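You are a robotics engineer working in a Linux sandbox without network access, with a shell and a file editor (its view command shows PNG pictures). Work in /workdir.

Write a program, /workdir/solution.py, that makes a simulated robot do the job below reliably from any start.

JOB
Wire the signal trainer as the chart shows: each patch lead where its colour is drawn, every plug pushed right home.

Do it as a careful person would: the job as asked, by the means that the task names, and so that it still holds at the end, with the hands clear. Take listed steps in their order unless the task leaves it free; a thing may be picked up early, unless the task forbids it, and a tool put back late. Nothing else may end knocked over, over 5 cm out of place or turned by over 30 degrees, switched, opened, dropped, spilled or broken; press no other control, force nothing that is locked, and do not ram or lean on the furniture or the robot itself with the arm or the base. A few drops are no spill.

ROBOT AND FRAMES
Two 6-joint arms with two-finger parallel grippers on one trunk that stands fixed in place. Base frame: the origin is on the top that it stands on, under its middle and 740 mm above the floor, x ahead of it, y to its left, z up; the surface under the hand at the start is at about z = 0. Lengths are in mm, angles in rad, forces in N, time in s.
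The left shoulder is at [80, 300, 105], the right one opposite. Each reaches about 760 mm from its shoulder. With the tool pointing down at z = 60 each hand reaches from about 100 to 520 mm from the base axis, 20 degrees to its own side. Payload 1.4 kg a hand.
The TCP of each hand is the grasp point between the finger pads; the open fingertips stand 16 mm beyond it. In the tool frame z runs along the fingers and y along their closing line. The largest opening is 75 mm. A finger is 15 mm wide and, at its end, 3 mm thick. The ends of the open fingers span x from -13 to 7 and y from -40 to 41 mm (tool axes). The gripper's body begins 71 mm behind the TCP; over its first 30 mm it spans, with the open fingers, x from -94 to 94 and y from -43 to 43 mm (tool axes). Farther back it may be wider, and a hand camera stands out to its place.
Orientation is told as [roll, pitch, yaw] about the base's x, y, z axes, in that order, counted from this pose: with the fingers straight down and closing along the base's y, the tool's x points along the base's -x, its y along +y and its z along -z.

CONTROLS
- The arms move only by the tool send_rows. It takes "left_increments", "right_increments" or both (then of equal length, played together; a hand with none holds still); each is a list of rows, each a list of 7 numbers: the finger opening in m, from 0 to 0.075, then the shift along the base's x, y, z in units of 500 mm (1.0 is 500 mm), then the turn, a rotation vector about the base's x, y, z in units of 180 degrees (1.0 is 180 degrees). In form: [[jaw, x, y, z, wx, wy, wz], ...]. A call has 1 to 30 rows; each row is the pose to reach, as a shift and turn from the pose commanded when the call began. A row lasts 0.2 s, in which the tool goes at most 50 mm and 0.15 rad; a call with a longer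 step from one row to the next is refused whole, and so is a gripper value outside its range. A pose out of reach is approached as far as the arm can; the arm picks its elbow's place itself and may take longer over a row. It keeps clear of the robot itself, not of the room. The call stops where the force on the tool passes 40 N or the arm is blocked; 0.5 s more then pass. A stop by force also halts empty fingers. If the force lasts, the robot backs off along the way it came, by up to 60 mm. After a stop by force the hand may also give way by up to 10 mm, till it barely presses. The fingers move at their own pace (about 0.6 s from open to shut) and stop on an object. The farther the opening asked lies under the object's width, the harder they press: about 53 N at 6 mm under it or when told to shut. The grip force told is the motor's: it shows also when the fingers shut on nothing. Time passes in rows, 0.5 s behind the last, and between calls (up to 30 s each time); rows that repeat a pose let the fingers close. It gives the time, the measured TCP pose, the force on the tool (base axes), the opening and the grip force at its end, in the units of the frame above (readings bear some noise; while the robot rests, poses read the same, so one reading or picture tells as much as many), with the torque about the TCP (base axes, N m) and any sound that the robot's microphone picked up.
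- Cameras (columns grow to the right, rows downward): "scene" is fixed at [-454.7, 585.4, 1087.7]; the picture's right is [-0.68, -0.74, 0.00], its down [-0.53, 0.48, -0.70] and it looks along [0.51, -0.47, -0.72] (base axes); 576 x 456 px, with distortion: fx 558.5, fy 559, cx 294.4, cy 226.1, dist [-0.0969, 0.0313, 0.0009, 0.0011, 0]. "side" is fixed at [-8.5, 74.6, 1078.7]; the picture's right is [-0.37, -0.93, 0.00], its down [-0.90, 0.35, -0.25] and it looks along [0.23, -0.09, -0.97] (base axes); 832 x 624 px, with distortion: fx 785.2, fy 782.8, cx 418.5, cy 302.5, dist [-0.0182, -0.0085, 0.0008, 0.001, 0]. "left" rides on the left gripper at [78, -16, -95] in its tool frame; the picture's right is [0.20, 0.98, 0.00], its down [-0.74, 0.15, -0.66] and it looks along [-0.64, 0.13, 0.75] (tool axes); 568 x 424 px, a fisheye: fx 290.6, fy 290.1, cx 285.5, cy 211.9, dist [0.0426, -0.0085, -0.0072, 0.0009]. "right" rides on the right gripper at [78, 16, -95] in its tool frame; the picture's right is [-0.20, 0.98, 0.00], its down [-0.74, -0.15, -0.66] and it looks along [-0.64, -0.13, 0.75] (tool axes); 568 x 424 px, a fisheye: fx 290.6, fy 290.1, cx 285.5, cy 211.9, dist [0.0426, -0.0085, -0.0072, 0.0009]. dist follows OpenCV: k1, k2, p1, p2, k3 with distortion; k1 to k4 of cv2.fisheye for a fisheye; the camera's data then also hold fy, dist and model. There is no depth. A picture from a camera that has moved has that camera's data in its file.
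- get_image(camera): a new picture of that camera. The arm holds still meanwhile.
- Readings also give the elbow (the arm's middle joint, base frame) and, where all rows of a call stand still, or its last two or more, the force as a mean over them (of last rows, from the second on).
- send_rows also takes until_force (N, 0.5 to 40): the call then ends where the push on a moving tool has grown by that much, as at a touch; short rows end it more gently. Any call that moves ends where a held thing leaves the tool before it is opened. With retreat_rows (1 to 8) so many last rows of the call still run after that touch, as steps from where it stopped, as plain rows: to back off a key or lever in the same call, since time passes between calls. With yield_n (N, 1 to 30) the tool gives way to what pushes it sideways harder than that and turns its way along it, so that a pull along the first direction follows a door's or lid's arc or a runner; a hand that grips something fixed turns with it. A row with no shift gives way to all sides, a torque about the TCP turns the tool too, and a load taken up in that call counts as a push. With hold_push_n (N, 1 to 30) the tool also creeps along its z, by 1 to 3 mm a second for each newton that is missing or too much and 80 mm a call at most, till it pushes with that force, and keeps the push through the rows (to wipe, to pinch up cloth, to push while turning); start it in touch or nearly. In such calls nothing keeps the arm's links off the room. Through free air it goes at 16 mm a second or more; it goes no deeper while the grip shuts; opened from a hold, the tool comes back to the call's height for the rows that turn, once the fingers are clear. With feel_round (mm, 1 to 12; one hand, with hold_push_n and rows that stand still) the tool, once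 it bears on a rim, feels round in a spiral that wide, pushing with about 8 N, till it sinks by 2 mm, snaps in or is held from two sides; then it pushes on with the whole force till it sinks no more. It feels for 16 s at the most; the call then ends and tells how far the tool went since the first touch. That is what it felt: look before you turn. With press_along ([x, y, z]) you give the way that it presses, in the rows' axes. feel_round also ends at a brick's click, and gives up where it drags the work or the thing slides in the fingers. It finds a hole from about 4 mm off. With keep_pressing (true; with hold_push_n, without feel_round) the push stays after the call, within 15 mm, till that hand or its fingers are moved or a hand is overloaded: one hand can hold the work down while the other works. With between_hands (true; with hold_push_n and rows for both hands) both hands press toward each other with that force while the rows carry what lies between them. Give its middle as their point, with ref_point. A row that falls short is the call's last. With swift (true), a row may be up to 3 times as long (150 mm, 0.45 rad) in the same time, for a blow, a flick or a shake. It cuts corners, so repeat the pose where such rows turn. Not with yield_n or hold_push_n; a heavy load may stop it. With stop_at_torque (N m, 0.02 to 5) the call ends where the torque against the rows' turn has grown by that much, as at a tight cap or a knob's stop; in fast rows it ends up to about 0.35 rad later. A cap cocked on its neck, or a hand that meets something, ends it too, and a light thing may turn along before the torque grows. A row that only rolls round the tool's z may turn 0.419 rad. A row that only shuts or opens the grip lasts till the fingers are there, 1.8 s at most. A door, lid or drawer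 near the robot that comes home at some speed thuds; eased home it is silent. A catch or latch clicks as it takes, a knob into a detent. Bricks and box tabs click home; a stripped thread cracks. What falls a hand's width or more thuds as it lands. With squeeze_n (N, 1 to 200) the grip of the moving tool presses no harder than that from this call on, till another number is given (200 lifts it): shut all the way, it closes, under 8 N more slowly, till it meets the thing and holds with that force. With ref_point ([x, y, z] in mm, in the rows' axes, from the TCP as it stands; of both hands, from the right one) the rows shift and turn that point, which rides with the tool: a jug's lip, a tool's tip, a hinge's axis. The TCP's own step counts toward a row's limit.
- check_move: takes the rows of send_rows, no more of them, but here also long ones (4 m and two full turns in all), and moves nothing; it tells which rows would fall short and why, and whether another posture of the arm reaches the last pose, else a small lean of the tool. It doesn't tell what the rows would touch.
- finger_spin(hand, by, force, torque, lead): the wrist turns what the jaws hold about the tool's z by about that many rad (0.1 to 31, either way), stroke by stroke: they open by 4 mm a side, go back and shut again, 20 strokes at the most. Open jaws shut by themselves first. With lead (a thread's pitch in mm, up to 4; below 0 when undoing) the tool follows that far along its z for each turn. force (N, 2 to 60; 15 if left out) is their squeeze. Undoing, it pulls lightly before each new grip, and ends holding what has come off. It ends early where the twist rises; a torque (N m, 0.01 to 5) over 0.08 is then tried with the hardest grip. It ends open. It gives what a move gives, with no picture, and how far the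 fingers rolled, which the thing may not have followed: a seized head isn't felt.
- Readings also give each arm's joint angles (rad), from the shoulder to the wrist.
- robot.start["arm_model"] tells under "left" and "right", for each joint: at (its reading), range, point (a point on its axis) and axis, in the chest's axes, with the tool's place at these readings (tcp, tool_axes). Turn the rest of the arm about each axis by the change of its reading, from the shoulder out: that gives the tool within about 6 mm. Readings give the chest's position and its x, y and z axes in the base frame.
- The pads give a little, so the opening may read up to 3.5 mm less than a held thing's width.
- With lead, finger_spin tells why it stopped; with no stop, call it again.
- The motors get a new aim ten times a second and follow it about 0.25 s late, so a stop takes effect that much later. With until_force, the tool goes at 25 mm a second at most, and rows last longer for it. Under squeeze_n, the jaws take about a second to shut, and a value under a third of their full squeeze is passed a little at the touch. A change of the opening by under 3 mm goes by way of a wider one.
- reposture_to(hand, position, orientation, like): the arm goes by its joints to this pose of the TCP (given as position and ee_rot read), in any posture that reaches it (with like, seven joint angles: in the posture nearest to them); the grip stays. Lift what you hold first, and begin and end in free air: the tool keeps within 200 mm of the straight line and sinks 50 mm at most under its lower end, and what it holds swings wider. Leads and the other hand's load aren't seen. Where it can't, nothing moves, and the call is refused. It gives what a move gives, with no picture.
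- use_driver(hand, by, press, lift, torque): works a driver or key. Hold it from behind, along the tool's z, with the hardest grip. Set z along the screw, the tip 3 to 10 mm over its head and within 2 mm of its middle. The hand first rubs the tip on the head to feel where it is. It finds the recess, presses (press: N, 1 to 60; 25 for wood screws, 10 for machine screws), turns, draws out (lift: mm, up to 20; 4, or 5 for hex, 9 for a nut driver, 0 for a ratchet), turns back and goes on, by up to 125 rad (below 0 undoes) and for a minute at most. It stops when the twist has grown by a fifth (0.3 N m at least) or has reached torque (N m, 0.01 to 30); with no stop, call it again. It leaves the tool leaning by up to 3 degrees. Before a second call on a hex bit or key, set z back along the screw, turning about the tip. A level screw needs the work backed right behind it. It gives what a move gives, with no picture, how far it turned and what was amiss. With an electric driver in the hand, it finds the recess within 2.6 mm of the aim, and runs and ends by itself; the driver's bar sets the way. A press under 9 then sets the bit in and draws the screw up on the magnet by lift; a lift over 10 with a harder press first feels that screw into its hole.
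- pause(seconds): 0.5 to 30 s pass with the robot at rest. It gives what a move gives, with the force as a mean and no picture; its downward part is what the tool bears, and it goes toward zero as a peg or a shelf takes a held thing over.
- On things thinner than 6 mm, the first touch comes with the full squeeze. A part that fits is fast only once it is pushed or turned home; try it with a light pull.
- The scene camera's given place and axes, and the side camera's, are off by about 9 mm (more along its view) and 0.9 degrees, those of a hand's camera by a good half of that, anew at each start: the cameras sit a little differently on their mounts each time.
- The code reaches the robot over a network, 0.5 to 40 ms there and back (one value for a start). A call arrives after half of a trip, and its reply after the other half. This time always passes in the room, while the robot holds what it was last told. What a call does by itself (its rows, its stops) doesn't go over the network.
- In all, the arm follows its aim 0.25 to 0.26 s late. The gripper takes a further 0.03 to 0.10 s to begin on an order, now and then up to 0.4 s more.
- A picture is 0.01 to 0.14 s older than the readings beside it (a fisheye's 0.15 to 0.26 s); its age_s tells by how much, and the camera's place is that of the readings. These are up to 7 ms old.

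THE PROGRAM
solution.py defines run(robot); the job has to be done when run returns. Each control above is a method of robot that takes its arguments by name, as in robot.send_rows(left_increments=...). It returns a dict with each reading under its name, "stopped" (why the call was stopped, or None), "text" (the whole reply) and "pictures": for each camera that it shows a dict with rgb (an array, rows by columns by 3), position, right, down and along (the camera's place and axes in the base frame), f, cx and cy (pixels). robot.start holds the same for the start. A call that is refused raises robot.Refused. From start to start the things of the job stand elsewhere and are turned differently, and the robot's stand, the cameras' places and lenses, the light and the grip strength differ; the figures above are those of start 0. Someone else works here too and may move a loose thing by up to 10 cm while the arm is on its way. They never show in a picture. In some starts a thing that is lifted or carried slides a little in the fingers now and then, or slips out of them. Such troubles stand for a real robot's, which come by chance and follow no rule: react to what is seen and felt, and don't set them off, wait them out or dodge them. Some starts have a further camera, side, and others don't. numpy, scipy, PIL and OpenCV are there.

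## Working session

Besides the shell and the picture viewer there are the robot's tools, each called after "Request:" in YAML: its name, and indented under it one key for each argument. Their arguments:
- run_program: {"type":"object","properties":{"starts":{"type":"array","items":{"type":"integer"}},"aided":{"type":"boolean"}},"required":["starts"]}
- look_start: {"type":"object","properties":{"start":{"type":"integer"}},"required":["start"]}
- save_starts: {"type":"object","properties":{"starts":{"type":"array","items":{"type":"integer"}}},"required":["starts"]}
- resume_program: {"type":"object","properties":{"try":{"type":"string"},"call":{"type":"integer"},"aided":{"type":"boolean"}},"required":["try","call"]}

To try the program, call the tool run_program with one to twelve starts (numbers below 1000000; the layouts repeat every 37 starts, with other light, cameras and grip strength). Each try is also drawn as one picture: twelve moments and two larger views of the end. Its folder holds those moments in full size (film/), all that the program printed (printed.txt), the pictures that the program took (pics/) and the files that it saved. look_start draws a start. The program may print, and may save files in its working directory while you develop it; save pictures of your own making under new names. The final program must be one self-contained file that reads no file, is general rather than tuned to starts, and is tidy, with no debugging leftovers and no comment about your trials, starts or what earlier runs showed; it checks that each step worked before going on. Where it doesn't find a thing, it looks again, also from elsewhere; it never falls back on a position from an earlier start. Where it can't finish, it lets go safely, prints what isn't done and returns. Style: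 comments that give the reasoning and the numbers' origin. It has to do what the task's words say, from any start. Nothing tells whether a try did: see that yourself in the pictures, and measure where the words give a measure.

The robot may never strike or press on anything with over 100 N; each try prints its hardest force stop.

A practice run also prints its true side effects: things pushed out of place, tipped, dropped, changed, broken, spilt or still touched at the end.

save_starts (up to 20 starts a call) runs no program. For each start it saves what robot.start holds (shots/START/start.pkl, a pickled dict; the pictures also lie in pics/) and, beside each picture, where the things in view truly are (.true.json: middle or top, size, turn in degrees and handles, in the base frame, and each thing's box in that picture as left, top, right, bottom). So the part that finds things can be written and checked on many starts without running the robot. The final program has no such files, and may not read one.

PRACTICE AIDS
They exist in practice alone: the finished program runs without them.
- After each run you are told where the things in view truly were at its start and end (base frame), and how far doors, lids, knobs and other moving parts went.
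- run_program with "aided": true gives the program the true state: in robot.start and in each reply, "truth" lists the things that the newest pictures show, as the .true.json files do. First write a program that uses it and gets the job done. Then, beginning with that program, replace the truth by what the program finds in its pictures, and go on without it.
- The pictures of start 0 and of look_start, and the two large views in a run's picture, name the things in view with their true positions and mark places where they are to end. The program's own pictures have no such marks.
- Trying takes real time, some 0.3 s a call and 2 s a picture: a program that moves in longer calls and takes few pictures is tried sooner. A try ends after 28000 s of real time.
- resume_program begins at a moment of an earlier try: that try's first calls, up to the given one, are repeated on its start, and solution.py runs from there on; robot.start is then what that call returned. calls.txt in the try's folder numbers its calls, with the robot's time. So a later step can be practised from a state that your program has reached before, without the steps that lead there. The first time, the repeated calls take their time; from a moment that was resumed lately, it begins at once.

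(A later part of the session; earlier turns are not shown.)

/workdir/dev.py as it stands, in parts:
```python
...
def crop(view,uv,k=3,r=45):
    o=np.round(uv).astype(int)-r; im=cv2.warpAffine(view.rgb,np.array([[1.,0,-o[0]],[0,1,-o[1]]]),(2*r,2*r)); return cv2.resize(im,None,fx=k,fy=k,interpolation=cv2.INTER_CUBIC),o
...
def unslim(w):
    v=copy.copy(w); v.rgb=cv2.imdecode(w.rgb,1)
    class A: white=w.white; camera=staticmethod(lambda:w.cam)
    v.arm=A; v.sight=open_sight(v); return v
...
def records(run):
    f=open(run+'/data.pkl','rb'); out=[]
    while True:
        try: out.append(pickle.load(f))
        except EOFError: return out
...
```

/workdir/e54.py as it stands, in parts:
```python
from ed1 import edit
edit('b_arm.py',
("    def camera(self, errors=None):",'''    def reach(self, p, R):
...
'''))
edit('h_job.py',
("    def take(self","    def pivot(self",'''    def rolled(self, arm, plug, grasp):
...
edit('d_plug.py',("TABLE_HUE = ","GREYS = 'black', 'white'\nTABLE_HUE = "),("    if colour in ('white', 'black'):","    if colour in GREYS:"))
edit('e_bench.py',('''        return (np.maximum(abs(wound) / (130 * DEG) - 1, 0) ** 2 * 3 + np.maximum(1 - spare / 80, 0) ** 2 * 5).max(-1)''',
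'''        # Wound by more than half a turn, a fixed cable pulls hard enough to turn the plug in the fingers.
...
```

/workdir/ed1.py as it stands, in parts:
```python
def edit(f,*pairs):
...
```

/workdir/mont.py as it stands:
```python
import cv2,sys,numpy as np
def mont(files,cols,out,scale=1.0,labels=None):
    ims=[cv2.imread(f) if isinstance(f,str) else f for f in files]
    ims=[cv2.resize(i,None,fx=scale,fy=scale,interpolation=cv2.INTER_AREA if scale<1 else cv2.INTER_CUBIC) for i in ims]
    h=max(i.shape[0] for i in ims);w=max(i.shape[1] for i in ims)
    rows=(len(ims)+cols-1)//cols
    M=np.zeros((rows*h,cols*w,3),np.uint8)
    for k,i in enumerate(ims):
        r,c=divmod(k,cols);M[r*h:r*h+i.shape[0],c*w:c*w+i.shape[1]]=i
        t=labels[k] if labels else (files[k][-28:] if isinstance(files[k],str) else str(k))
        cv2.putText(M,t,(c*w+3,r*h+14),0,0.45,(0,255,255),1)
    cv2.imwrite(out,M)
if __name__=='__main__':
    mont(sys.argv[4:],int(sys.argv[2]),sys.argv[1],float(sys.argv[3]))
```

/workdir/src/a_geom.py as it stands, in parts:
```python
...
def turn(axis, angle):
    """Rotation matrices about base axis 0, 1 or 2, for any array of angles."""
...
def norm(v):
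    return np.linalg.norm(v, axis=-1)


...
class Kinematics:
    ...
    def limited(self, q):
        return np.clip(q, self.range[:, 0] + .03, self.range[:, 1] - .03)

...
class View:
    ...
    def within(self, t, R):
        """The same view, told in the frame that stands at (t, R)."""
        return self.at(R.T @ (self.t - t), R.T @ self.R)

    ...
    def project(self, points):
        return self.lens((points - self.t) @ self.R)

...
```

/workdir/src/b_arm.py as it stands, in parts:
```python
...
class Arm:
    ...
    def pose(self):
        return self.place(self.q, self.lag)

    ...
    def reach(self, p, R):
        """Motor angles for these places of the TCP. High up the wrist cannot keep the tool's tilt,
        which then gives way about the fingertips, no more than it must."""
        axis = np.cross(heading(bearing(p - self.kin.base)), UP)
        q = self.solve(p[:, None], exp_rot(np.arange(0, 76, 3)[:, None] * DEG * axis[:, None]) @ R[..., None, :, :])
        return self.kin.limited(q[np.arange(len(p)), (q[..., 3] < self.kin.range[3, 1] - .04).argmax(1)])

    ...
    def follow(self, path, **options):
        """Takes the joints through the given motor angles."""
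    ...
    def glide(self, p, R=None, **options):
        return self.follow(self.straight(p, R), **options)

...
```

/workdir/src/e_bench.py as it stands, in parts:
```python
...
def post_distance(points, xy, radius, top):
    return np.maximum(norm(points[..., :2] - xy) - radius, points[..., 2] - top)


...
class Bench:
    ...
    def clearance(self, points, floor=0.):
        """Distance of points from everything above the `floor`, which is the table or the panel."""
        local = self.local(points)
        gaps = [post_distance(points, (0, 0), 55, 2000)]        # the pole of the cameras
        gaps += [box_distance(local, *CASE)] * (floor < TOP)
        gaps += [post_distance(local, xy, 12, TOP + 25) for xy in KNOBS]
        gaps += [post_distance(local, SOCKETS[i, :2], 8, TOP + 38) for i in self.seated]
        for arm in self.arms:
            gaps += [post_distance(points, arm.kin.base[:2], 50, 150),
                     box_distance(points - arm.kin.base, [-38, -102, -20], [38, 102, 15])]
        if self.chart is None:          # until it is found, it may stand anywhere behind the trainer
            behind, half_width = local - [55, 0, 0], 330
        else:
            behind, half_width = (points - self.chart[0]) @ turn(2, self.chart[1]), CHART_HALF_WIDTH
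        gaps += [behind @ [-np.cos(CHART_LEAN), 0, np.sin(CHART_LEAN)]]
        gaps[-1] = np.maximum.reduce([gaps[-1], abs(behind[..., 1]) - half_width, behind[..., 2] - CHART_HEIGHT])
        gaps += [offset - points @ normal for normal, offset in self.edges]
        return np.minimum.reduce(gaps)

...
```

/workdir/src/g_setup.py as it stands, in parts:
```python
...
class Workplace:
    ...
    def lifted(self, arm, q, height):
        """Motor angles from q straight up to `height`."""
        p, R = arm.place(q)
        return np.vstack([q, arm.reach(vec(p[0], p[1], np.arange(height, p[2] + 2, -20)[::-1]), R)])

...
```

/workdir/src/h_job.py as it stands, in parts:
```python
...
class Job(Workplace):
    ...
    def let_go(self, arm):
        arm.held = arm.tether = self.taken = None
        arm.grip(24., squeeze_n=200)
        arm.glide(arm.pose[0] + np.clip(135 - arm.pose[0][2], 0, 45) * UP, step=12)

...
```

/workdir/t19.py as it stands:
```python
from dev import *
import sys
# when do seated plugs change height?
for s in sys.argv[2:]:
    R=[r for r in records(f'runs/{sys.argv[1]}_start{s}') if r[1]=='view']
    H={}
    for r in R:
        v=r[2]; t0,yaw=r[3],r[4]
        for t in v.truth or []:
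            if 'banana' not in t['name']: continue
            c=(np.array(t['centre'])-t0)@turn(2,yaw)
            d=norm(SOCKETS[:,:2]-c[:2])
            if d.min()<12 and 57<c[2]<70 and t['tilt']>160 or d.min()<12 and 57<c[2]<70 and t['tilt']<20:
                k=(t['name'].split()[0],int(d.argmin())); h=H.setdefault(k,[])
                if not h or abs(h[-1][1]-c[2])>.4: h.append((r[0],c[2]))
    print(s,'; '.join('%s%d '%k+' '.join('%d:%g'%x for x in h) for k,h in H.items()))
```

```bash
cd /workdir && cat t62.py; echo ------; cat t63.py; echo ------; cat t60.py; echo -----; cat t61.py; echo ----; cat build.py res.sh; cat dev.py
```

```text
from dev import *
S=pickle.load(open('snaps.pkl','rb'))
H=collections.defaultdict(collections.Counter)
for r in S: H[min(int(r[5]),63)][(r[7][0]+10*(r[6]>7))]+=1
for z in sorted(H): print(z,sorted(H[z].items()))
D=pickle.load(open('placed.pkl','rb'))
G=collections.defaultdict(list)
for d in D:
    if d[2]: G[d[0],d[2]].append(d)
def hugging(view,layers,socket,colour):
    ring=SOCKETS[socket]+(np.array([8.5,10.5])[:,None,None]*heading(np.arange(24)*np.pi/12))[None]+np.array([2.5,4.5])[:,None,None,None]*UP
    ring=ring.reshape(-1,3); ray=unit(view.t-ring)
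    s=np.arange(-10,50,1.5)[:,None,None]; line=ring+s*ray-SOCKETS[socket]
    inside=(norm(line[...,:2])<np.where(line[...,2]<30,8.3,4))&(line[...,2]>-.5)&(line[...,2]<40)
    before,behind=(inside&(s[...,0]>0)).any(0),(inside&(s[...,0]<=0)).any(0)
    uv=view.project(ring); F=np.array([ramp(sample(layers[c],uv)[...,0],.15,.6) for c in HUES])
    known=np.array([~before&~(behind&(c==colour or c[0]==COLLARS[socket] or c=='black'and COLLARS[socket]=='k'))&(sample(view.sight,uv)>0) for c in HUES])
    known=known&~((F[:4].max(0)>.5)&(F<.5))
    return F*known,known
out=[]
for k,g in G.items():
    A=collections.defaultdict(list); Z={}; Rs=collections.defaultdict(list)
    for d in g:
        v=unslim(d[3]); layers={c:colour_layers(v,c) for c in HUES}; Z.update(d[5])
        for s,c in d[4].items():
            if norm(v.t-SOCKETS[s])<300:
                A[s].append(hugging(v,layers,s,c))
                p,_,r=seat_of(seat_fit(v,layers,s,c),(d[6] or {}).get(s,0.))
                if p>.25: Rs[s].append(r)
    for s in A: out.append((k,s,g[0][4].get(s),Z.get(s),np.array(A[s]),Rs[s]))
pickle.dump(out,open('hug.pkl','wb'))
print(COLLARS)
------
from dev import *
out=pickle.load(open('hug.pkl','rb'))
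def two(sc):
    return np.max([np.minimum(sc,np.roll(sc,k,-1)) for k in range(4,13)],0)
for name,f in (('inner',lambda F,K:((F+.4)/(K+.8)).reshape(4,2,2,24)[:,:,0].max(1)),('inner low',lambda F,K:((F+.4)/(K+.8)).reshape(4,2,2,24)[:,0,0]),
   ('strict low',lambda F,K:(F/(F+.5+3*(K-F))).reshape(4,2,2,24)[:,0,0])):
  for tw in (0,1):
    rows=[]
    for k,s,c,z,A,R in out:
        if z is None: continue
        F,K=A.sum(0)[:,:4]; sc=f(F,K); sc=two(sc) if tw else sc
        rows.append((sc.max(),k[0][1:].replace('_start',':'),s,z,np.median(R) if R else -9))
    rows.sort(key=lambda r:-r[0])
    print(name,tw,' '.join('%d:%.2f(%d)'%(i,r[0],r[3]) for i,r in enumerate(rows) if r[3]>60 and r[1:3] not in (('41:20',9),('41:20',12))),'| p90 %.2f'%rows[25][0])
------
from dev import *
import re,sys
from multiprocessing import Pool
# all placed views with the seated plugs' true heights
def one(d):
    out=[]; cks=sorted(glob.glob(d+'/ck_*.pkl'),key=lambda f:int(f.split('_')[-1][:-4]))
    if not cks or not os.path.exists(d+'/data.pkl'): return out
    W=load_ck(cks[0]); log=open(d+'/log.txt').read()
    C=[int(x) for x in re.findall(r'\[(\d+)\] CHECKPOINT',log)]; E=[int(x) for x in re.findall(r'\[(\d+)\] == EXAMINED',log)]
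    I=[int(x) for x in re.findall(r'\[(\d+)\] rises',log)]
    for r in records(d):
        if r[1]!='view': continue
        e=[e for e in E if max(c for c in C if c<e)<r[0]<=e]
        if not e and r[0] not in I: continue
        v=unslim(r[2]); pl=W.print.register(v.within(r[3],turn(2,r[4])))
        if pl is None: continue
        Z={}
        for t in r[2].truth or []:
            if 'banana' in t['name']:
                l=(np.array(t['centre'])-r[3])@turn(2,r[4]); k=norm(SOCKETS[:,:2]-l[:2]).argmin()
                if norm(SOCKETS[k,:2]-l[:2])<12 and 57<l[2]<70: Z[int(k)]=t['centre'][2]
        w=copy.copy(r[2]); w.t,w.R=pl.t,pl.R; w.truth=None
        nxt=[c for c in C if c>=r[0]]; tw=load_ck(d+'/ck_%d.pkl'%(nxt[0] if nxt and os.path.exists(d+'/ck_%d.pkl'%nxt[0]) else C[-1])).bench.twists if e else None
        out.append((d[5:],r[0],e[0] if e else None,w,dict(r[6]),Z,tw))
    return out
if __name__=='__main__':
    with Pool(2) as P: D=sum(P.map(one,sorted(sum((glob.glob(f'runs/{r}_start*') for r in sys.argv[1:]),[]))),[])
    pickle.dump(D,open('placed.pkl','wb')); print(len(D),sum(d[2] is not None for d in D))
-----
from dev import *
D=pickle.load(open('placed.pkl','rb'))
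G=collections.defaultdict(list)
for d in D:
    if d[2]: G[d[0],d[2]].append(d)
for k,g in G.items():
    Z=collections.defaultdict(list)
    for d in g:
        for s,z in d[5].items(): Z[s].append(int(z))
    print(k,len(g),{s:(z[0],z[-1]) for s,z in Z.items() if max(z)>60})
----
import glob,sys
def source(): return ''.join(open(f).read() for f in sorted(glob.glob('/workdir/src/*.py')))
if __name__=='__main__': open('/workdir/solution.py','w').write(source())
#!/bin/bash
# usage: res.sh run call [python lines]   (no args: whole run)
if [ -z "$1" ]; then printf "import sys\nsys.path.insert(0,'/workdir')\nfrom dev import *\n" > /workdir/solution.py; exit; fi
cat > /workdir/solution.py <<F
import sys
sys.path.insert(0,'/workdir')
from dev import *
def run(robot):
    W=DBG.load(robot,'/workdir/runs/$1/ck_$2.pkl')
    for a in W.arms: a.tether=None
    ${3:-W.connect_all()}
F
import glob,pickle,os,json,time
for _f in sorted(glob.glob('/workdir/src/*.py')): exec(compile(open(_f).read(),_f,'exec'))
np.set_printoptions(precision=1,suppress=True,linewidth=170)
from mont import mont
class Fake:
    def __init__(s,start): s.start=start
def draw_box(im,view,m,A,k=1,o=(0,0),col=(255,0,255)):
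    P=lambda p:tuple(np.round(((view.project(m+A@np.array(p,float))-o+.5)*k-.5)*16).astype(int).tolist())
    for a in(-1,1):
        for b in(-1,1):
            for p,q in(((-13,6*a,6*b),(13,6*a,6*b)),((13*a,-6,6*b),(13*a,6,6*b)),((13*a,6*b,-6),(13*a,6*b,6))): cv2.line(im,P(p),P(q),col,1,cv2.LINE_AA,4)
    cv2.circle(im,P((TIP,0,0)),24,col,-1,cv2.LINE_AA,4)
def crop(view,uv,k=3,r=45):
    o=np.round(uv).astype(int)-r; im=cv2.warpAffine(view.rgb,np.array([[1.,0,-o[0]],[0,1,-o[1]]]),(2*r,2*r)); return cv2.resize(im,None,fx=k,fy=k,interpolation=cv2.INTER_CUBIC),o
def crop_box(view,m,A,k=3,r=45):
    im,o=crop(view,view.project(m+A[:,0]*6),k,r); draw_box(im,view,m,A,k,o); return im[...,::-1]
class Counted:
    """counts calls so that checkpoints can be resumed"""
    def __init__(s,robot,n=0): s._r=robot; s.n=n; s.start=robot.start; s.Refused=robot.Refused; s.truth=None; s.t=0
    def __getattr__(s,k):
        f=getattr(s._r,k)
        def g(**kw):
            s.n+=1; t0=time.time(); r=f(**kw); DBG.spent[int(k=='get_image')]+=time.time()-t0
            if 'truth' in r and r['truth']: s.truth=r['truth']
            s.t=r.get('time',s.t)
            if r.get('stopped'): DBG.say('   STOP',r['stopped'][:80])
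            for key in r:
                if 'sound' in key or 'heard' in key or 'reach' in key: DBG.say('   ',key,str(r[key])[:90])
            return r
        return g
def slim(v):
    w=copy.copy(v); w.picture=None; w.hand=v.arm.hand; w.white=v.arm.white; w.cam=v.arm.camera(); w.arm=None; w.sight=None; w.rgb=cv2.imencode('.png',v.rgb)[1]; return w
def unslim(w):
    v=copy.copy(w); v.rgb=cv2.imdecode(w.rgb,1)
    class A: white=w.white; camera=staticmethod(lambda:w.cam)
    v.arm=A; v.sight=open_sight(v); return v
class DBG:
    robot=None; read=[]; gauge={}; spent=np.zeros(2); t0=time.time()
    @staticmethod
    def begin(robot): DBG.robot=Counted(robot); return DBG.robot
    @staticmethod
    def say(*a):
        if DBG.robot: print(f'[{DBG.robot.n}]',*[round(float(x),2) if isinstance(x,(float,np.floating)) else x for x in a],file=open('log.txt','a'),flush=True)
    @staticmethod
    def record(*a):
        if DBG.robot: pickle.dump((DBG.robot.n,)+a,open('data.pkl','ab'))
    @staticmethod
    def look(W,v):
        v.call=DBG.robot.n; v.truth=DBG.robot.truth; DBG.record('view',slim(v),W.bench.t,W.bench.yaw,W.bench.chart,dict(W.bench.seated))
    @staticmethod
    def check(W,tag):
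        if W.robot.t>CAP or open('log.txt').read().count('] BUG')>2 or W.robot.t>600 and not W.bench.seated: DBG.say('== CAP',len(W.bench.seated)); raise Cap()
        r=W.robot; W.robot=None; keep=W.recent; W.recent=collections.deque(maxlen=10)
        for a in W.arms: a.robot=None
        import gzip
        pickle.dump((W,r.n),gzip.open(f'ck_{r.n}.pkl','wb',1)); DBG.say('CHECKPOINT',tag,'t',r.t,'wall',time.time()-DBG.t0,'moves,pics',DBG.spent,'cpu',time.process_time()); W.robot=r; W.recent=keep
        for a in W.arms: a.robot=r
    @staticmethod
    def load(robot,f):
        import gzip
        W,n=pickle.load(gzip.open(f,'rb')); DBG.robot=W.robot=Counted(robot,n)
        for a in W.arms: a.robot=W.robot
        return upgrade(W)
    @staticmethod
    def plug(colour,near):
        T=[t for t in DBG.robot.truth or [] if t['name']==colour+' banana plug']
        if T: t=min(T,key=lambda t:norm(near-t['centre'])); return np.array(t['centre']),t['tilt'],t['yaw']
    @staticmethod
    def plugs(W,view,colour,found):
        if not DBG.robot or view.t is None: return
        fresh=getattr(view,'call',-1)==DBG.robot.n
        if fresh: DBG.say('plugs',colour,*[show(W,f) for f in found if f[0]>.35])
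        for i,(q,x,sure,*_) in enumerate(found):
            q=[q]
            if fresh and q[0]>.4: cv2.imwrite(f'close_{DBG.robot.n:03d}_{i}.png',crop_box(view,x[:3],plug_axes(x),2,55))
            t=DBG.plug(colour,x[:3]) if fresh and q[0]>.75 else None
            if t and norm(t[0]-x[:3])<30: DBG.gauge[view.arm.hand]=(x[:3]+4.5*plug_axes(x)[:,0]-t[0])*[1,1,0]
    @staticmethod
    def snap(W,arm):
        arm.send([arm.q+arm.lag],touching=True,hold=0) if 0 else None
        v=W.look(arm); DBG.say('snap')
    @staticmethod
    def box(view,pose,tag):
        if DBG.robot: cv2.imwrite(f'{tag}_{DBG.robot.n:03d}.png',crop_box(view,pose[:3],plug_axes(pose),2,55))
    @staticmethod
    def outside(W):
        for k in ('side','scene'):
            if k in W.robot.start['pictures']: W.robot.get_image(camera=k)
        DBG.say('outside')
    shots=0
    @staticmethod
    def snag(W,arm,left,legs):
        DBG.say('== SNAG',left,legs,arm.stopped or '',((abs(arm.aim-arm.q)-PLAY)*1e3).round(),'tcp',W.bench.local(arm.pose[0]).round(),'F',arm.force)
        if DBG.shots<8: DBG.shots+=1; DBG.outside(W)
    @staticmethod
    def setback(W,e):
        if not isinstance(e,Setback): DBG.say('BUG',traceback.format_exc()[-900:])
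        DBG.say('SETBACK',e); DBG.outside(W)
    @staticmethod
    def stuck(W,arm,mouth):
        v=W.look(arm); t=DBG.plug(W.colour,mouth); DBG.say('STUCK',t and (t[0][2],t[1]))
        cv2.imwrite(f'stuck_{DBG.robot.n:03d}.png',crop(v,v.project(mouth+8*UP),2,60)[0][...,::-1])
    @staticmethod
    def grip(W,arm):
        v=W.look(arm); T=true_grip(arm,W.colour,arm.held[3]); F=lambda g:'%s %.0f'%(g[:3],g[3]/DEG)
        DBG.say('taken',F(arm.held),*(['truth',F(T)] if T is not None else [])); DBG.record('taken',W.colour,arm.held,T)
    @staticmethod
    def held(W,arm,view,colour,before,lens,sc):
        g=arm.held; T=true_grip(arm,colour,g[3])
        F=lambda g:'%s %.0f'%(g[:3],g[3]/DEG)
        DBG.say('held',F(before),'->',F(g),'sc %.0f far %.0f@%.0f'%sc,'w',arm.width,*(['truth',F(T)] if T is not None else []))
        DBG.record('held',colour,before,g,T)
        cv2.imwrite(f'held_{DBG.robot.n:03d}.png',crop_box(lens,*held_plug(g),2,55))
    @staticmethod
    def sight(W,view,loc,socket,mouth):
        arm=view.arm; t,M=arm.camera(); R=loc.R@M.T; p=loc.t-R@t; tip=p+R@(PAD if arm.held is None else held_tip(arm.held))
        DBG.say('sight',socket,'tip-hole',tip-SOCKETS[socket],'mouth-kin',mouth-W.bench.world(SOCKETS[socket]))
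    @staticmethod
    def home(W,arm,colour,socket):
        if not DBG.robot.truth: return
        v=W.look(arm); loc=W.print.register(v.within(W.bench.t,W.bench.R))
        if loc is None: DBG.say('home: no print'); return
        t,M=arm.camera(); R=loc.R@M.T; p=loc.t-R@t; u=-UP@R; m=(SOCKETS[socket]+13*UP-p)@R; g=np.r_[m,np.arctan2(u[0],u[2])]
        DBG.say('HOME grip',m,round(g[3]/DEG),'side',round(u[1]/DEG),'tip err',held_tip(arm.held)-m-TIP*u)
        DBG.record('home',colour,g)
        cv2.imwrite(f'home_{DBG.robot.n:03d}.png',crop_box(v.at(t,M),*held_plug(g),2,55))
def true_grip(arm,colour,near=0.):
    p,R=arm.pose; t=DBG.plug(colour,p); G=DBG.gauge.get(arm.hand)
    if t is None or G is None or norm(t[0]+G-p)>50: return None
    s=np.arange(-120,120,.25)*DEG; u=vec(np.sin(s),0,np.cos(s))@R.T; e=abs(np.degrees(np.arccos(-u[:,2]))-t[1])+.02*abs(s-near)/DEG
    i=e.argmin(); m=(t[0]+G-4.5*u[i]-p)@R
    return np.r_[m,s[i]]
def records(run):
    f=open(run+'/data.pkl','rb'); out=[]
    while True:
        try: out.append(pickle.load(f))
        except EOFError: return out
def show(W,f):
    q,x,sure,*_=f; return 'q%.2f%s %s %.0f'%(q,'!'*bool(sure),W.bench.local(x[:3]).round().astype(int),wrap(x[3]-W.bench.yaw)/DEG)+(' d%.0f r%.0f'%tuple(x[4:]/DEG) if abs(x[4:]).max()>.08 else '')
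def load_ck(f):
    import gzip
    W=pickle.load(gzip.open(f,'rb'))[0]
    for a in W.arms: a.tether=None
    return upgrade(W)
Sighting.__new__.__defaults__=(0.,None)
Plan.__new__=staticmethod(lambda c,*a:tuple.__new__(c,a[:7]))

CAP=1900
class Cap(BaseException): pass
_run=run
def run(robot):
    try: _run(robot)
    except Cap: pass
import traceback
def _guard(f):
    def g(self,*a):
        try: return f(self,*a)
        except (Setback,LookupError,ValueError): raise
        except Exception:
            DBG.say('BUG',traceback.format_exc()[-900:]); raise Setback('bug')
    return g
for _n in ('connect','rehang','reseat','examine','locate_trainer'): setattr(Job,_n,_guard(getattr(Job,_n)))
def upgrade(W):
    b=W.bench
    if not hasattr(W,'tried'):
        W.tried=collections.defaultdict(list); W.tangled=set(); W.proud=None; W.taken=None; W.recent=collections.deque(maxlen=10); W.shaken=False
        b.twists={}; W.edges=[(vec(e[0],e[1],0),e[2]) for e in b.edges]; W.place_trainer(*b.t[:2],b.yaw)
        for a in W.arms: a.kin.range[2,0]=.6
    return W
```

```bash
cd /workdir && cp -r src src_041 && cat ed1.py && python3 - <<'E'
from ed1 import edit
edit('b_arm.py',('''High up the wrist cannot keep the tool's tilt,
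        which then gives way about the fingertips, no more than it must."""''','''High up or far out the arm cannot keep the tool's
        tilt, which then gives way about the fingertips, no more than it must."""'''),
('''        return self.kin.limited(q[np.arange(len(p)), (q[..., 3] < self.kin.range[3, 1] - .04).argmax(1)])''',
'''        margin = np.minimum(self.kin.range[3, 1] - q[..., 3], q[..., 2] - self.kin.range[2, 0])
        return self.kin.limited(q[np.arange(len(p)), np.minimum(margin, .04).argmax(1)])'''))
edit('h_job.py',('''        arm.glide(arm.pose[0] + np.clip(135 - arm.pose[0][2], 0, 45) * UP, step=12)''',
'''        arm.follow(self.lifted(arm, arm.q, min(arm.pose[0][2] + 45, 135)), step=12)'''))
edit('e_bench.py',('post_distance(points, arm.kin.base[:2], 50, 150)','post_distance(points, arm.kin.base[:2], 62, 165)'))
E
cat t45.py; cat mock.py | head -60; python3 sm.py 041 5 6 | cut -c1-2500
```

```text
def edit(f,*pairs):
    s=open('src/'+f).read()
    for p in pairs:
        if len(p)==2:
            assert s.count(p[0])==1,(f,s.count(p[0]),p[0][:70]); s=s.replace(*p)
        else:
            assert s.count(p[0])==1,(f,s.count(p[0]),p[0][:70]); a=s.index(p[0]); b=s.index(p[1],a) if p[1] else len(s); s=s[:a]+p[2]+s[b:]
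    open('src/'+f,'w').write(s)
from mock import *
W,M=mocked('036_start13',291,13); b=W.bench; print(b.seated); arm=W.workers[0]
import traceback
def T(name,f):
    t=time.time(); n=DBG.robot.n; t0=M.t
    try: r=f()
    except Setback as e: r=e
    print(name,repr(r)[:80],'calls',DBG.robot.n-n,'sim %.0f cpu %.1f'%(M.t-t0,time.time()-t))
W.colour='yellow'
T('locate',W.locate_trainer)
T('examine',lambda:W.examine({3:'yellow'})); b.seated[3]='yellow'
for k in range(4): T('unhook',lambda:W.unhook(arm,k))
M.heard='snap'
T('reseat',lambda:W.reseat(3)); T('recover',W.recover); b.seated.pop(3,None)
W.examine=lambda s:[]
T('rehang',lambda:W.rehang('yellow')); T('recover',W.recover)
W.colour='red'; T('connect',lambda:W.connect('red')); T('recover',W.recover); T('finish',W.finish)
from dev import *
import sys,tempfile
class Mock:
    class Refused(Exception): pass
    def __init__(s,W,start,pics):
        s.start=start; s.W=W; s.pics=pics; s.cmd={a.hand:a.kin.forward(a.q+a.lag) for a in W.arms}; s.q={a.hand:a.q.copy() for a in W.arms}; s.w={a.hand:24. for a in W.arms}; s.t=0; s.K={a.hand:a.kin for a in W.arms}; s.heard=''
    def reply(s):
        r=dict(stopped=None,text='',time=s.t,heard=s.heard)
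        for h in s.q:
            p,R=s.K[h].forward(s.q[h]); r[h+'_position']=p; r[h+'_ee_rot']=Rotation.from_matrix(R@DOWN).as_euler('xyz'); r[h+'_width']=s.w[h]; r[h+'_force']=[0,0,0]; r[h+'_finger_force']=4
        return r
    def send_rows(s,**k):
        h='left' if 'left_increments' in k else 'right'; rows=np.array(k[h+'_increments']); p0,R0=s.cmd[h]; assert 1<=len(rows)<=30
        lp,lR=p0,R0
        for r in rows:
            p,R=p0+500*r[1:4],exp_rot(r[4:]*np.pi)@R0; assert norm(p-lp)<50 and norm(log_rot(R@lR.T))<.15,(norm(p-lp),norm(log_rot(R@lR.T))); lp,lR=p,R
            a=s.K[h].inverse(p,R); s.q[h]=np.clip(s.q[h],a-PLAY,a+PLAY)
        s.cmd[h]=p,R; s.w[h]=r[0]*1e3 if r[0]>0 else 11.5; s.t+=.2*len(rows)+.5
        return s.reply()
    def get_image(s,camera):
        r=s.reply(); r['pictures']={camera:s.pics[camera]}; return r
def mocked(run,ck,start):
    W=load_ck(f'/workdir/runs/{run}/ck_{ck}.pkl'); st=pickle.load(open(f'/workdir/shots/{start}/start.pkl','rb'))
    pics=dict(st['pictures']); os.makedirs('/tmp/mock',exist_ok=True); os.chdir('/tmp/mock'); open('log.txt','w'); open('data.pkl','w')
    M=Mock(W,st,pics); W.robot=DBG.begin(M)
    for a in W.arms: a.robot=W.robot
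    return W,M
5: gre11R@49.✓ gre2R@110.✓ yel8L@176✓ yel3L@219✓ red0L@266.✓ red10L@325 !noturn MV@478 red10L@494. st. st. st. st... st. st !nogo red10R@847 MV@912 red10R@985... st !turned REHANG red EXAM@1080 POP !? red10L@1128 !slip blu9L@1161✓ MV@1207 blu6R@1238✓ bla7R@1289✓ CAP 7
6: gre11R@56... st.✓ gre2R@163.✓ yel8L@243✓ yel3L@287✓ red0L@337.✓ red10L@393.. st.. st✓ blu9L@529.✓ blu6R@607 !taut blu6R@661 !slip blu6R@731 !grip REHANG blue EXAM@791 POP✓ !? MV@825 blu6R@839.✓ bla7R@907.✓ bla13R@963.✓ whi5R@1019✓ MV@1075 whi12R@1089... st... st... st !nogo CAP 11
{'noturn': 1, 'nogo': 2, 'turned': 1, '?': 2, 'slip': 2, 'taut': 1, 'grip': 1}
```

```bash
cd /workdir && cat seg.sh; grep -n "REHANG" -A40 runs/041_start6/log.txt | grep -v "travel\|rises" | cut -c1-220 | head -50; grep -n "REHANG" -A40 runs/041_start5/log.txt | grep -v "travel\|rises"| cut -c1-220 | head -40
```

```text
#!/bin/bash
# usage: seg.sh run from to [exclude]
awk -F'[][]' -v a=$2 -v b=$3 '/^\[/{if($2+0>=a&&$2+0<=b)print}' /workdir/runs/$1/log.txt | grep -Ev "CHECKP|${4:-zzzz}" | tr -s ' ' | sed 's/\[ /[/g; s/\. / /g; s/\.\]/]/g' | cut -c1-140
489:[767] == REHANG blue
502-[791] == EXAMINED 6 {6: ([0, 0, 0, 0, 0], []), 9: ([4, 4, 2, 1, 5, 10], [2.75, 3.25, 4.25])}
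504-[793] sight 9 tip-hole [-6.1 -4.8 50.8] mouth-kin [-0.   1.1  0.4]
505-[794] about it [-2.3  1.8  8.3] [5.3 5.  6.2]
506-[795] about it [-1.7  2.   5. ] [0.5 0.1 4.5]
507-[796] about it [-0.5  1.9  4.8] [-2.6 -3.6  1.9]
508-[798] pull 6.0 14.55 [-1.3 -1.1 -7.6]
509-[799]     heard pop
510-[799] pull 10.0 13.61 [ -2.8  -4.2 -10.4]
511-[800]     heard snap, pop
512-[800] pull 14.0 1.38 [-4.6 -1.5 -8. ]
513-[801] pull 0.0 2.19 [-8.7 -5.9 -5.1]
514-[802] pull 4.0 1.82 [-7.4 -3.6 -8. ]
515-[803] pull 8.0 1.18 [-4.8 -2.3 -8.8]
516-[804] pull 12.0 0.33 [ -5.3  -2.1 -13.3]
517-[805] pull 16.0 -0.2 [ -5.3  -3.  -17. ]
518-[806] pull 20.0 -1.24 [ -3.3  -1.5 -18.6]
519-[807] pull 24.0 -9.44 [ -1.3   0.2 -20.9]
520-[807] SETBACK the plug does not come out
521-[809] outside
522-[812] CHECKPOINT blue t 1267.1 wall 2811.91 moves,pics [2493.6  224.7] cpu 82.61
524-[815] trainer [ 5.8  1.9 -2.4] []
526-[817] trainer [ 5.3  2.2 -2.3] [1]
527-[817] plans right M 0.5/10.8
529-[823] plugs blue q0.81 [-211  106    8] 85 d8 r-7
649:[1059] == REHANG red
662-[1080] == EXAMINED 6 {0: ([5, 6, 10, 9, 3], []), 10: ([0, 0, 1, 1], [])}
664-[1085] sight 0 tip-hole [-1.  -1.2 51.7] mouth-kin [ 0.5  1.5 -2.2]
665-[1086] about it [-2.7  3.9  4.9] [7.7 7.9 3.4]
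666-[1087] about it [-1.9  1.6  6.9] [-7.8 -7.6 -3.1]
667-[1088] about it [ 0.9 -0.1  3.6] [-8.1 -6.9 -2.1]
668-[1090] pull 6.0 14.75 [ -9.7 -10.5 -10. ]
669-[1091] pull 10.0 5.6 [-3.2 -3.3 -6.8]
670-[1092]     heard pop
671-[1092] pull 0.0 -5.75 [-5.7 -5.5 -2.5]
672-[1092] SETBACK the hand cannot be held over a free place
673-[1094] outside
675-[1103] CHECKPOINT red t 1636.2 wall 3801.9 moves,pics [3410.7  254.2] cpu 132.74
677-[1107] trainer [ 0.3 -0.4 -0.2] [0]
679-[1110] plugs red q0.79 [-189  104    8] -92 d-4 r20 q0.69 [-116  173    8] 162 d2 r-30 q0.38 [-186  123    8] 90 d10 r1
680-[1110] plans left P 12.2/19.1 left M 3.3/6.1
683-[1122] plugs red q0.68 [-196   96    9] -69 d12 r-24
684-[1122] plans left M 1.8/4.7
686-[1125] plugs red q0.90 [-119  168    9] 148 d14 r-5 q0.63 [-190  101    9] -86 d12 r12 q0.44! [-194  111   21] 94 d-14 r24 q0.44 [-99 159  10] 168 d15 r13
687-[1125] plans left M 0.2/6.4
689-[1128] plugs red q0.52! [-191  100    9] -87 d18 r7 q0.48! [-194  109   17] -83 d15 r-8
```

```bash
cd /workdir && python3 sm.py 041 | cut -c1-900
```

```text
0: gre11R@49✓ gre2R@98✓ yel8L@157.✓ yel3L@210..✓ red10L@279✓ red0L@341✓ blu9L@395✓ blu6R@456 SNAG@469 !heldup SNAG@482+21 FORCE@561 SNAG@561+3 FORCE@572 SNAG@572+9 FORCE@604 SNAG@604+0 blu6R@637✓ bla7R@700✓ bla13R@747 !grip bla13R@788.✓ whi12R@862✓ whi5R@915 !grip MV@945 !missed MV@975 whi5R@990.✓ EXAM@1144 RESEAT 10 POP st✓ RESEAT 6 POP st✓ EXAM@1280 RESEAT 10 POP st✓ RESEAT 12 POP st✓ CAP 12
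1: gre11R@53.✓ gre2R@112.✓ yel8L@173.✓ MV@291 yel3L@308..✓ red0L@394..✓ red10L@476✓ blu9L@537... st... st..✓ blu6R@691 SNAG@704 !heldup SNAG@716+62 blu6R@947. !? blu6R@1029✓ bla7R@1094✓ bla13R@1142✓ whi12R@1194✓ whi5R@1247 !slip CAP 11
5: gre11R@49.✓ gre2R@110.✓ yel8L@176✓ yel3L@219✓ red0L@266.✓ red10L@325 !noturn MV@478 red10L@494. st. st. st. st... st. st !nogo red10R@847 MV@912 red10R@985... st !turned REHANG red EXAM@1080 POP !? red10L@1128 !slip blu9L@1161✓ MV@1207 blu6R@1238✓ bla7R@1289✓ CAP 7
6: gre11R@56... st.✓ gre2R@163.✓ yel8L@243✓ yel3L@287✓ red0L@337.✓ red10L@393.. st.. st✓ blu9L@529.✓ blu6R@607 !taut blu6R@661 !slip blu6R@731 !grip REHANG blue EXAM@791 POP✓ !? MV@825 blu6R@839.✓ bla7R@907.✓ bla13R@963.✓ whi5R@1019✓ MV@1075 whi12R@1089... st... st... st !nogo CAP 11
12: gre11R@27✓ gre2R@89... st.✓ yel8R@194✓ yel3R@239.✓ red0R@314✓ red10R@363✓ blu9R@414✓ blu6R@463✓ bla7R@545.✓ PROUD black 7 POP st✓ bla13R@615✓ whi5R@680 SNAG@683+1 !heldup MV@732 whi5R@750... st... st... st !nogo MV@901 whi5R@918✓ whi12R@991 !grip MV@1095 whi12R@1111✓ EXAM@1215 DONE 12 t 1892.0
14: gre11R@28✓ gre2R@105 !grip MV@145 gre2R@164 !slip MV@227 gre2R@243✓ yel8R@291✓ yel3R@341.✓ red0R@403✓ red10R@449✓ blu9R@501. FORCE@552✓= blu6R@566✓ bla7R@622 !grip MV@663 bla7R@689..✓ bla13R@755✓ whi12R@806✓ whi5R@850✓ EXAM@948 RESEAT 9 POP st✓ EXAM@1049 DONE 12 t 1573.1
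15: gre11R@29✓ gre2R@78✓ yel8R@129✓ yel3R@181..✓ red0R@268... st.✓ red10R@367✓ blu9R@421✓ blu6R@473.✓ bla7R@541✓ bla13R@591✓ whi12R@644✓ whi5R@694✓ EXAM@824 RESEAT 0 POP st✓ RESEAT 13 POP st..✓ EXAM@1010 DONE 12 t 1510.8
17: gre11R@28✓ gre2R@77✓ yel8R@164✓ MV@209 yel3R@225.✓ red0R@287✓ red10R@334✓ blu9R@386 !down blu9R@412 !down blu9R@451 !noturn blu9R@539 SNAG@566 !heldup MV@593 blu9R@608✓ blu6R@673✓ MV@730 bla13R@746.✓ bla7R@801 SNAG@807+0.✓ FORCE@876 SNAG@876+0 whi12R@893✓ whi5R@941... st... st... st !nogo MV@1114 SNAG@1129+0 whi5R@1147... st.✓ CAP 12
20: gre11R@26✓ gre2R@76.✓ yel8R@150✓ yel3R@197 !grip MV@233 yel3R@248. st✓ red10R@347✓ red0R@408✓ blu9R@456✓ blu6R@501 SNAG@532 !heldup SNAG@542 blu6R@565✓ bla7R@620.✓ bla13R@728 !grip FORCE@750 SNAG@750+2 MV@787 bla13R@804.✓ whi12R@862✓ whi5R@907✓ EXAM@999 RESEAT 3 POP st.✓ EXAM@1094 DONE 12 t 1584.9
22: gre11R@50✓ MV@109 SNAG@125 !heldup gre2R@146✓ yel3L@199✓ MV@250 yel8L@266✓ red0L@325✓ red10L@384✓ blu9L@436.✓ blu6L@503✓ bla7R@563.✓ bla13R@624.✓ whi12R@684.✓ whi5R@743✓ EXAM@836 DONE 12 t 1290.7
23: gre11R@55✓ gre2R@104.✓ yel8L@173✓ yel3L@219✓ red0L@271... st... st !turned SNAG@376+0 red0L@393✓ red10R@452.. st. st✓ blu9L@607..✓ PROUD blue 9 POP st✓ MV@701 blu6R@743 !noway blu6R@759.✓ bla7R@819.✓ bla13R@877 bla13R@887.✓ whi12R@944✓ whi5R@991.✓ EXAM@1108 DONE 12 t 1687.7
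26: gre11R@29✓ gre2R@87✓ yel8R@155✓ yel3R@199✓ red0R@249✓ red10R@296✓ blu9R@349.✓ PROUD blue 9 POP st✓ blu6R@422.✓ bla7R@487✓ bla13R@534✓ whi12R@598✓ whi5R@642✓ EXAM@771 RESEAT 0 POP st..✓ PROUD red 0 POP st✓ EXAM@895 DONE 12 t 1285.1
{'heldup': 6, 'grip': 8, 'missed': 1, '?': 3, 'slip': 4, 'noturn': 2, 'nogo': 4, 'turned': 2, 'taut': 1, 'down': 2, 'noway': 1}
```

```bash
cd /workdir && cat pq.py po.py pr.py | head -60; python3 t19.py 041 6 | cut -c1-1500; ./seg.sh 041_start6 600 770 "travel|plugs|plans|pivot |down|rises" | head -90
```

```text
from dev import *
import sys
# usage: pq.py run cols start:call ...  crop of the hand picture about the panel's middle
ims=[];L=[]
for a in sys.argv[3:]:
    s,n,*k=a.split(':'); d=f'runs/{sys.argv[1]}_start{s}'
    R=[r for r in records(d) if r[1]=='view' and r[0]>=int(n) and r[2].t[2]>200]
    r=R[int(k[0]) if k else 0]; v=unslim(r[2]).within(r[3],turn(2,r[4]))
    ims.append(cv2.resize(crop(v,v.project(vec(-40,35,TOP+25)),3,115)[0][...,::-1].copy(),(460,460),interpolation=cv2.INTER_AREA)); L.append(f'{s}:{r[0]}')
mont(ims,int(sys.argv[2]),'v/a.png',1,labels=L)
from dev import *
import sys,re
# usage: po.py run cols start:call ...  the outside pictures (side, scene) taken next after a call, about the hand
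ims=[];L=[]
for a in sys.argv[3:]:
    s,n=a.split(':'); d=f'runs/{sys.argv[1]}_start{s}'
    calls=[int(m.group(1)) for m in re.finditer(r'\[(\d+)\] outside',open(d+'/log.txt').read())]
    k=[i for i,c in enumerate(calls) if c>=int(n)][0]
    r=[r for r in records(d) if r[1]=='view' and r[0]<=calls[k]][-1]
    for cam in('side','scene'):
        F=sorted(glob.glob(f'{d}/pics/*_{cam}.png'),key=lambda f:int(f.split('/')[-1].split('_')[0]))[1:]
        if not F: continue
        j=json.load(open(F[k][:-3]+'json')); j['rgb']=cv2.imread(F[k]); v=View(j); R=150 if cam=='side' else 100
        ims.append(cv2.resize(crop(v,v.project(r[2].t*[1,1,.6]),1,R)[0],(350,350),interpolation=cv2.INTER_CUBIC)); L.append(f'{s}:{calls[k]}')
mont(ims,int(sys.argv[2]),'v/a.png',1,labels=L)
from dev import *
import sys
D=pickle.load(open('placed.pkl','rb')); ims=[];L=[]
for a in sys.argv[2:]:
    run,e,k,n=a.split(':'); k=int(k); run=run.replace('_','_start'); c=0
    for d in D:
        if d[0]==run and d[2]==int(e):
            v=unslim(d[3]); uv=v.project(SOCKETS[k]+10*UP)
            if sample(v.sight,uv[None])[0] and c<int(n):
                r=int(290*26/norm(v.t-SOCKETS[k])); c+=1
                ims.append(cv2.resize(crop(v,uv,1,r)[0][...,::-1].copy(),(190,190),interpolation=cv2.INTER_CUBIC)); L.append('%s:%d e%d z%s'%(run[9:],d[1],np.arcsin(unit(v.t-SOCKETS[k])[2])/DEG,d[5].get(k)))
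mont(ims,int(sys.argv[1]),'v/a.png',1,labels=L)
6 green11 139:64; yellow8 308:60; yellow3 326:60; red0 382:60; blue9 823:66
[607] == PLAN blue 6 right cost 0.1 4.21 slant -54.93 at [34.1 240.9 5 ] open 28.0 roll 0.0
[609] over it [-0.5 -2.5 -0.6] q 0.77 of 0.81
[614] gripped [-1.9 2.9 -5.5] 11.6 4.7
[616] taken [-3.1 -0 16.9] -55 truth [-6.5 1.6 12.5] -55
[627] pivoted at [-139.8 126 89.5] wound, spare [148.2 103.1]
[628] held [8.4 0 15.1] 19 -> [8.2 -0.1 17.3] 25 sc 50 far 51@25 w 11.6 truth [11.9 -2.4 20.3] 27
[636] hover [-19.3 11.8 -5.8] side -47.55 wound, spare [154.5 64.6]
[636] SETBACK the cable holds the hand back
[638] outside
[654] trainer [0.6 -0.3 -0.4] [0]
[661] == PLAN blue 6 right cost 0.45 5.15 slant -55.06 at [-221.8 101.8 15.8] open 28.0 roll 0.0
[663] over it [-0.4 -6.6 0.2] q 0.53 of 0.83
[674] gripped [1.2 1.9 -1.5] 15.4 6.4
[680] gripped [0.2 0.5 -0.6] 11.3 8.1
[682] taken [-3.1 -0 7.2] -55 truth [-6.6 -0.3 23.1] -55
[689] STOP stopped in row 5 (right hand): the held thing left the tool; the commanded pose 
[690] pivoted at [-134.5 126 81.4] wound, spare [143.3 121.4]
[690] SETBACK the plug slipped from the fingers
[692] outside
[700] trainer [0.5 -0.6 0.1] [0]
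[731] == PLAN blue 6 right cost 0.77 8.01 slant -50.04 at [-208 101.7 16 ] open 28.0 roll 0.0
[744] gripped [1.5 1.6 -1.8] 15.7 6.2
[756] gripped [0.5 3.3 -1.1] 15.9 7.5
[756] SETBACK the plug was not gripped by its sides
[758] outside
[767] trainer [0.4 -0.8 -0.1] [0]
[767] == REHANG blue
```

```bash
cd /workdir && cat > pv.py <<'E'
from dev import *
import sys
# usage: pv.py run start cols from to socket : crops of all hand views about a socket, with true plug states
d=f'runs/{sys.argv[1]}_start{sys.argv[2]}'; a,b,k=map(int,sys.argv[4:7]); ims=[];L=[]
for r in records(d):
    if r[1]=='view' and a<=r[0]<=b:
        v=unslim(r[2]).within(r[3],turn(2,r[4])); uv=v.project(SOCKETS[k]+10*UP)
        if not(0<uv[0]<568 and 0<uv[1]<424): continue
        z=[t['centre'][2] for t in r[2].truth or [] if 'banana' in t['name'] and norm((np.array(t['centre'])-r[3])@turn(2,r[4])[:,:2]-SOCKETS[k,:2])<12]
        rr=int(290*45/norm(v.t-SOCKETS[k])); ims.append(cv2.resize(crop(v,uv,1,rr)[0][...,::-1].copy(),(230,230),interpolation=cv2.INTER_CUBIC)); L.append(f'{r[0]} z{z}')
print(len(ims)); mont(ims[:24],int(sys.argv[3]),'v/a.png',1,labels=L[:24])
E
python3 pv.py 041 6 5 560 900 9
```

```text
31
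```

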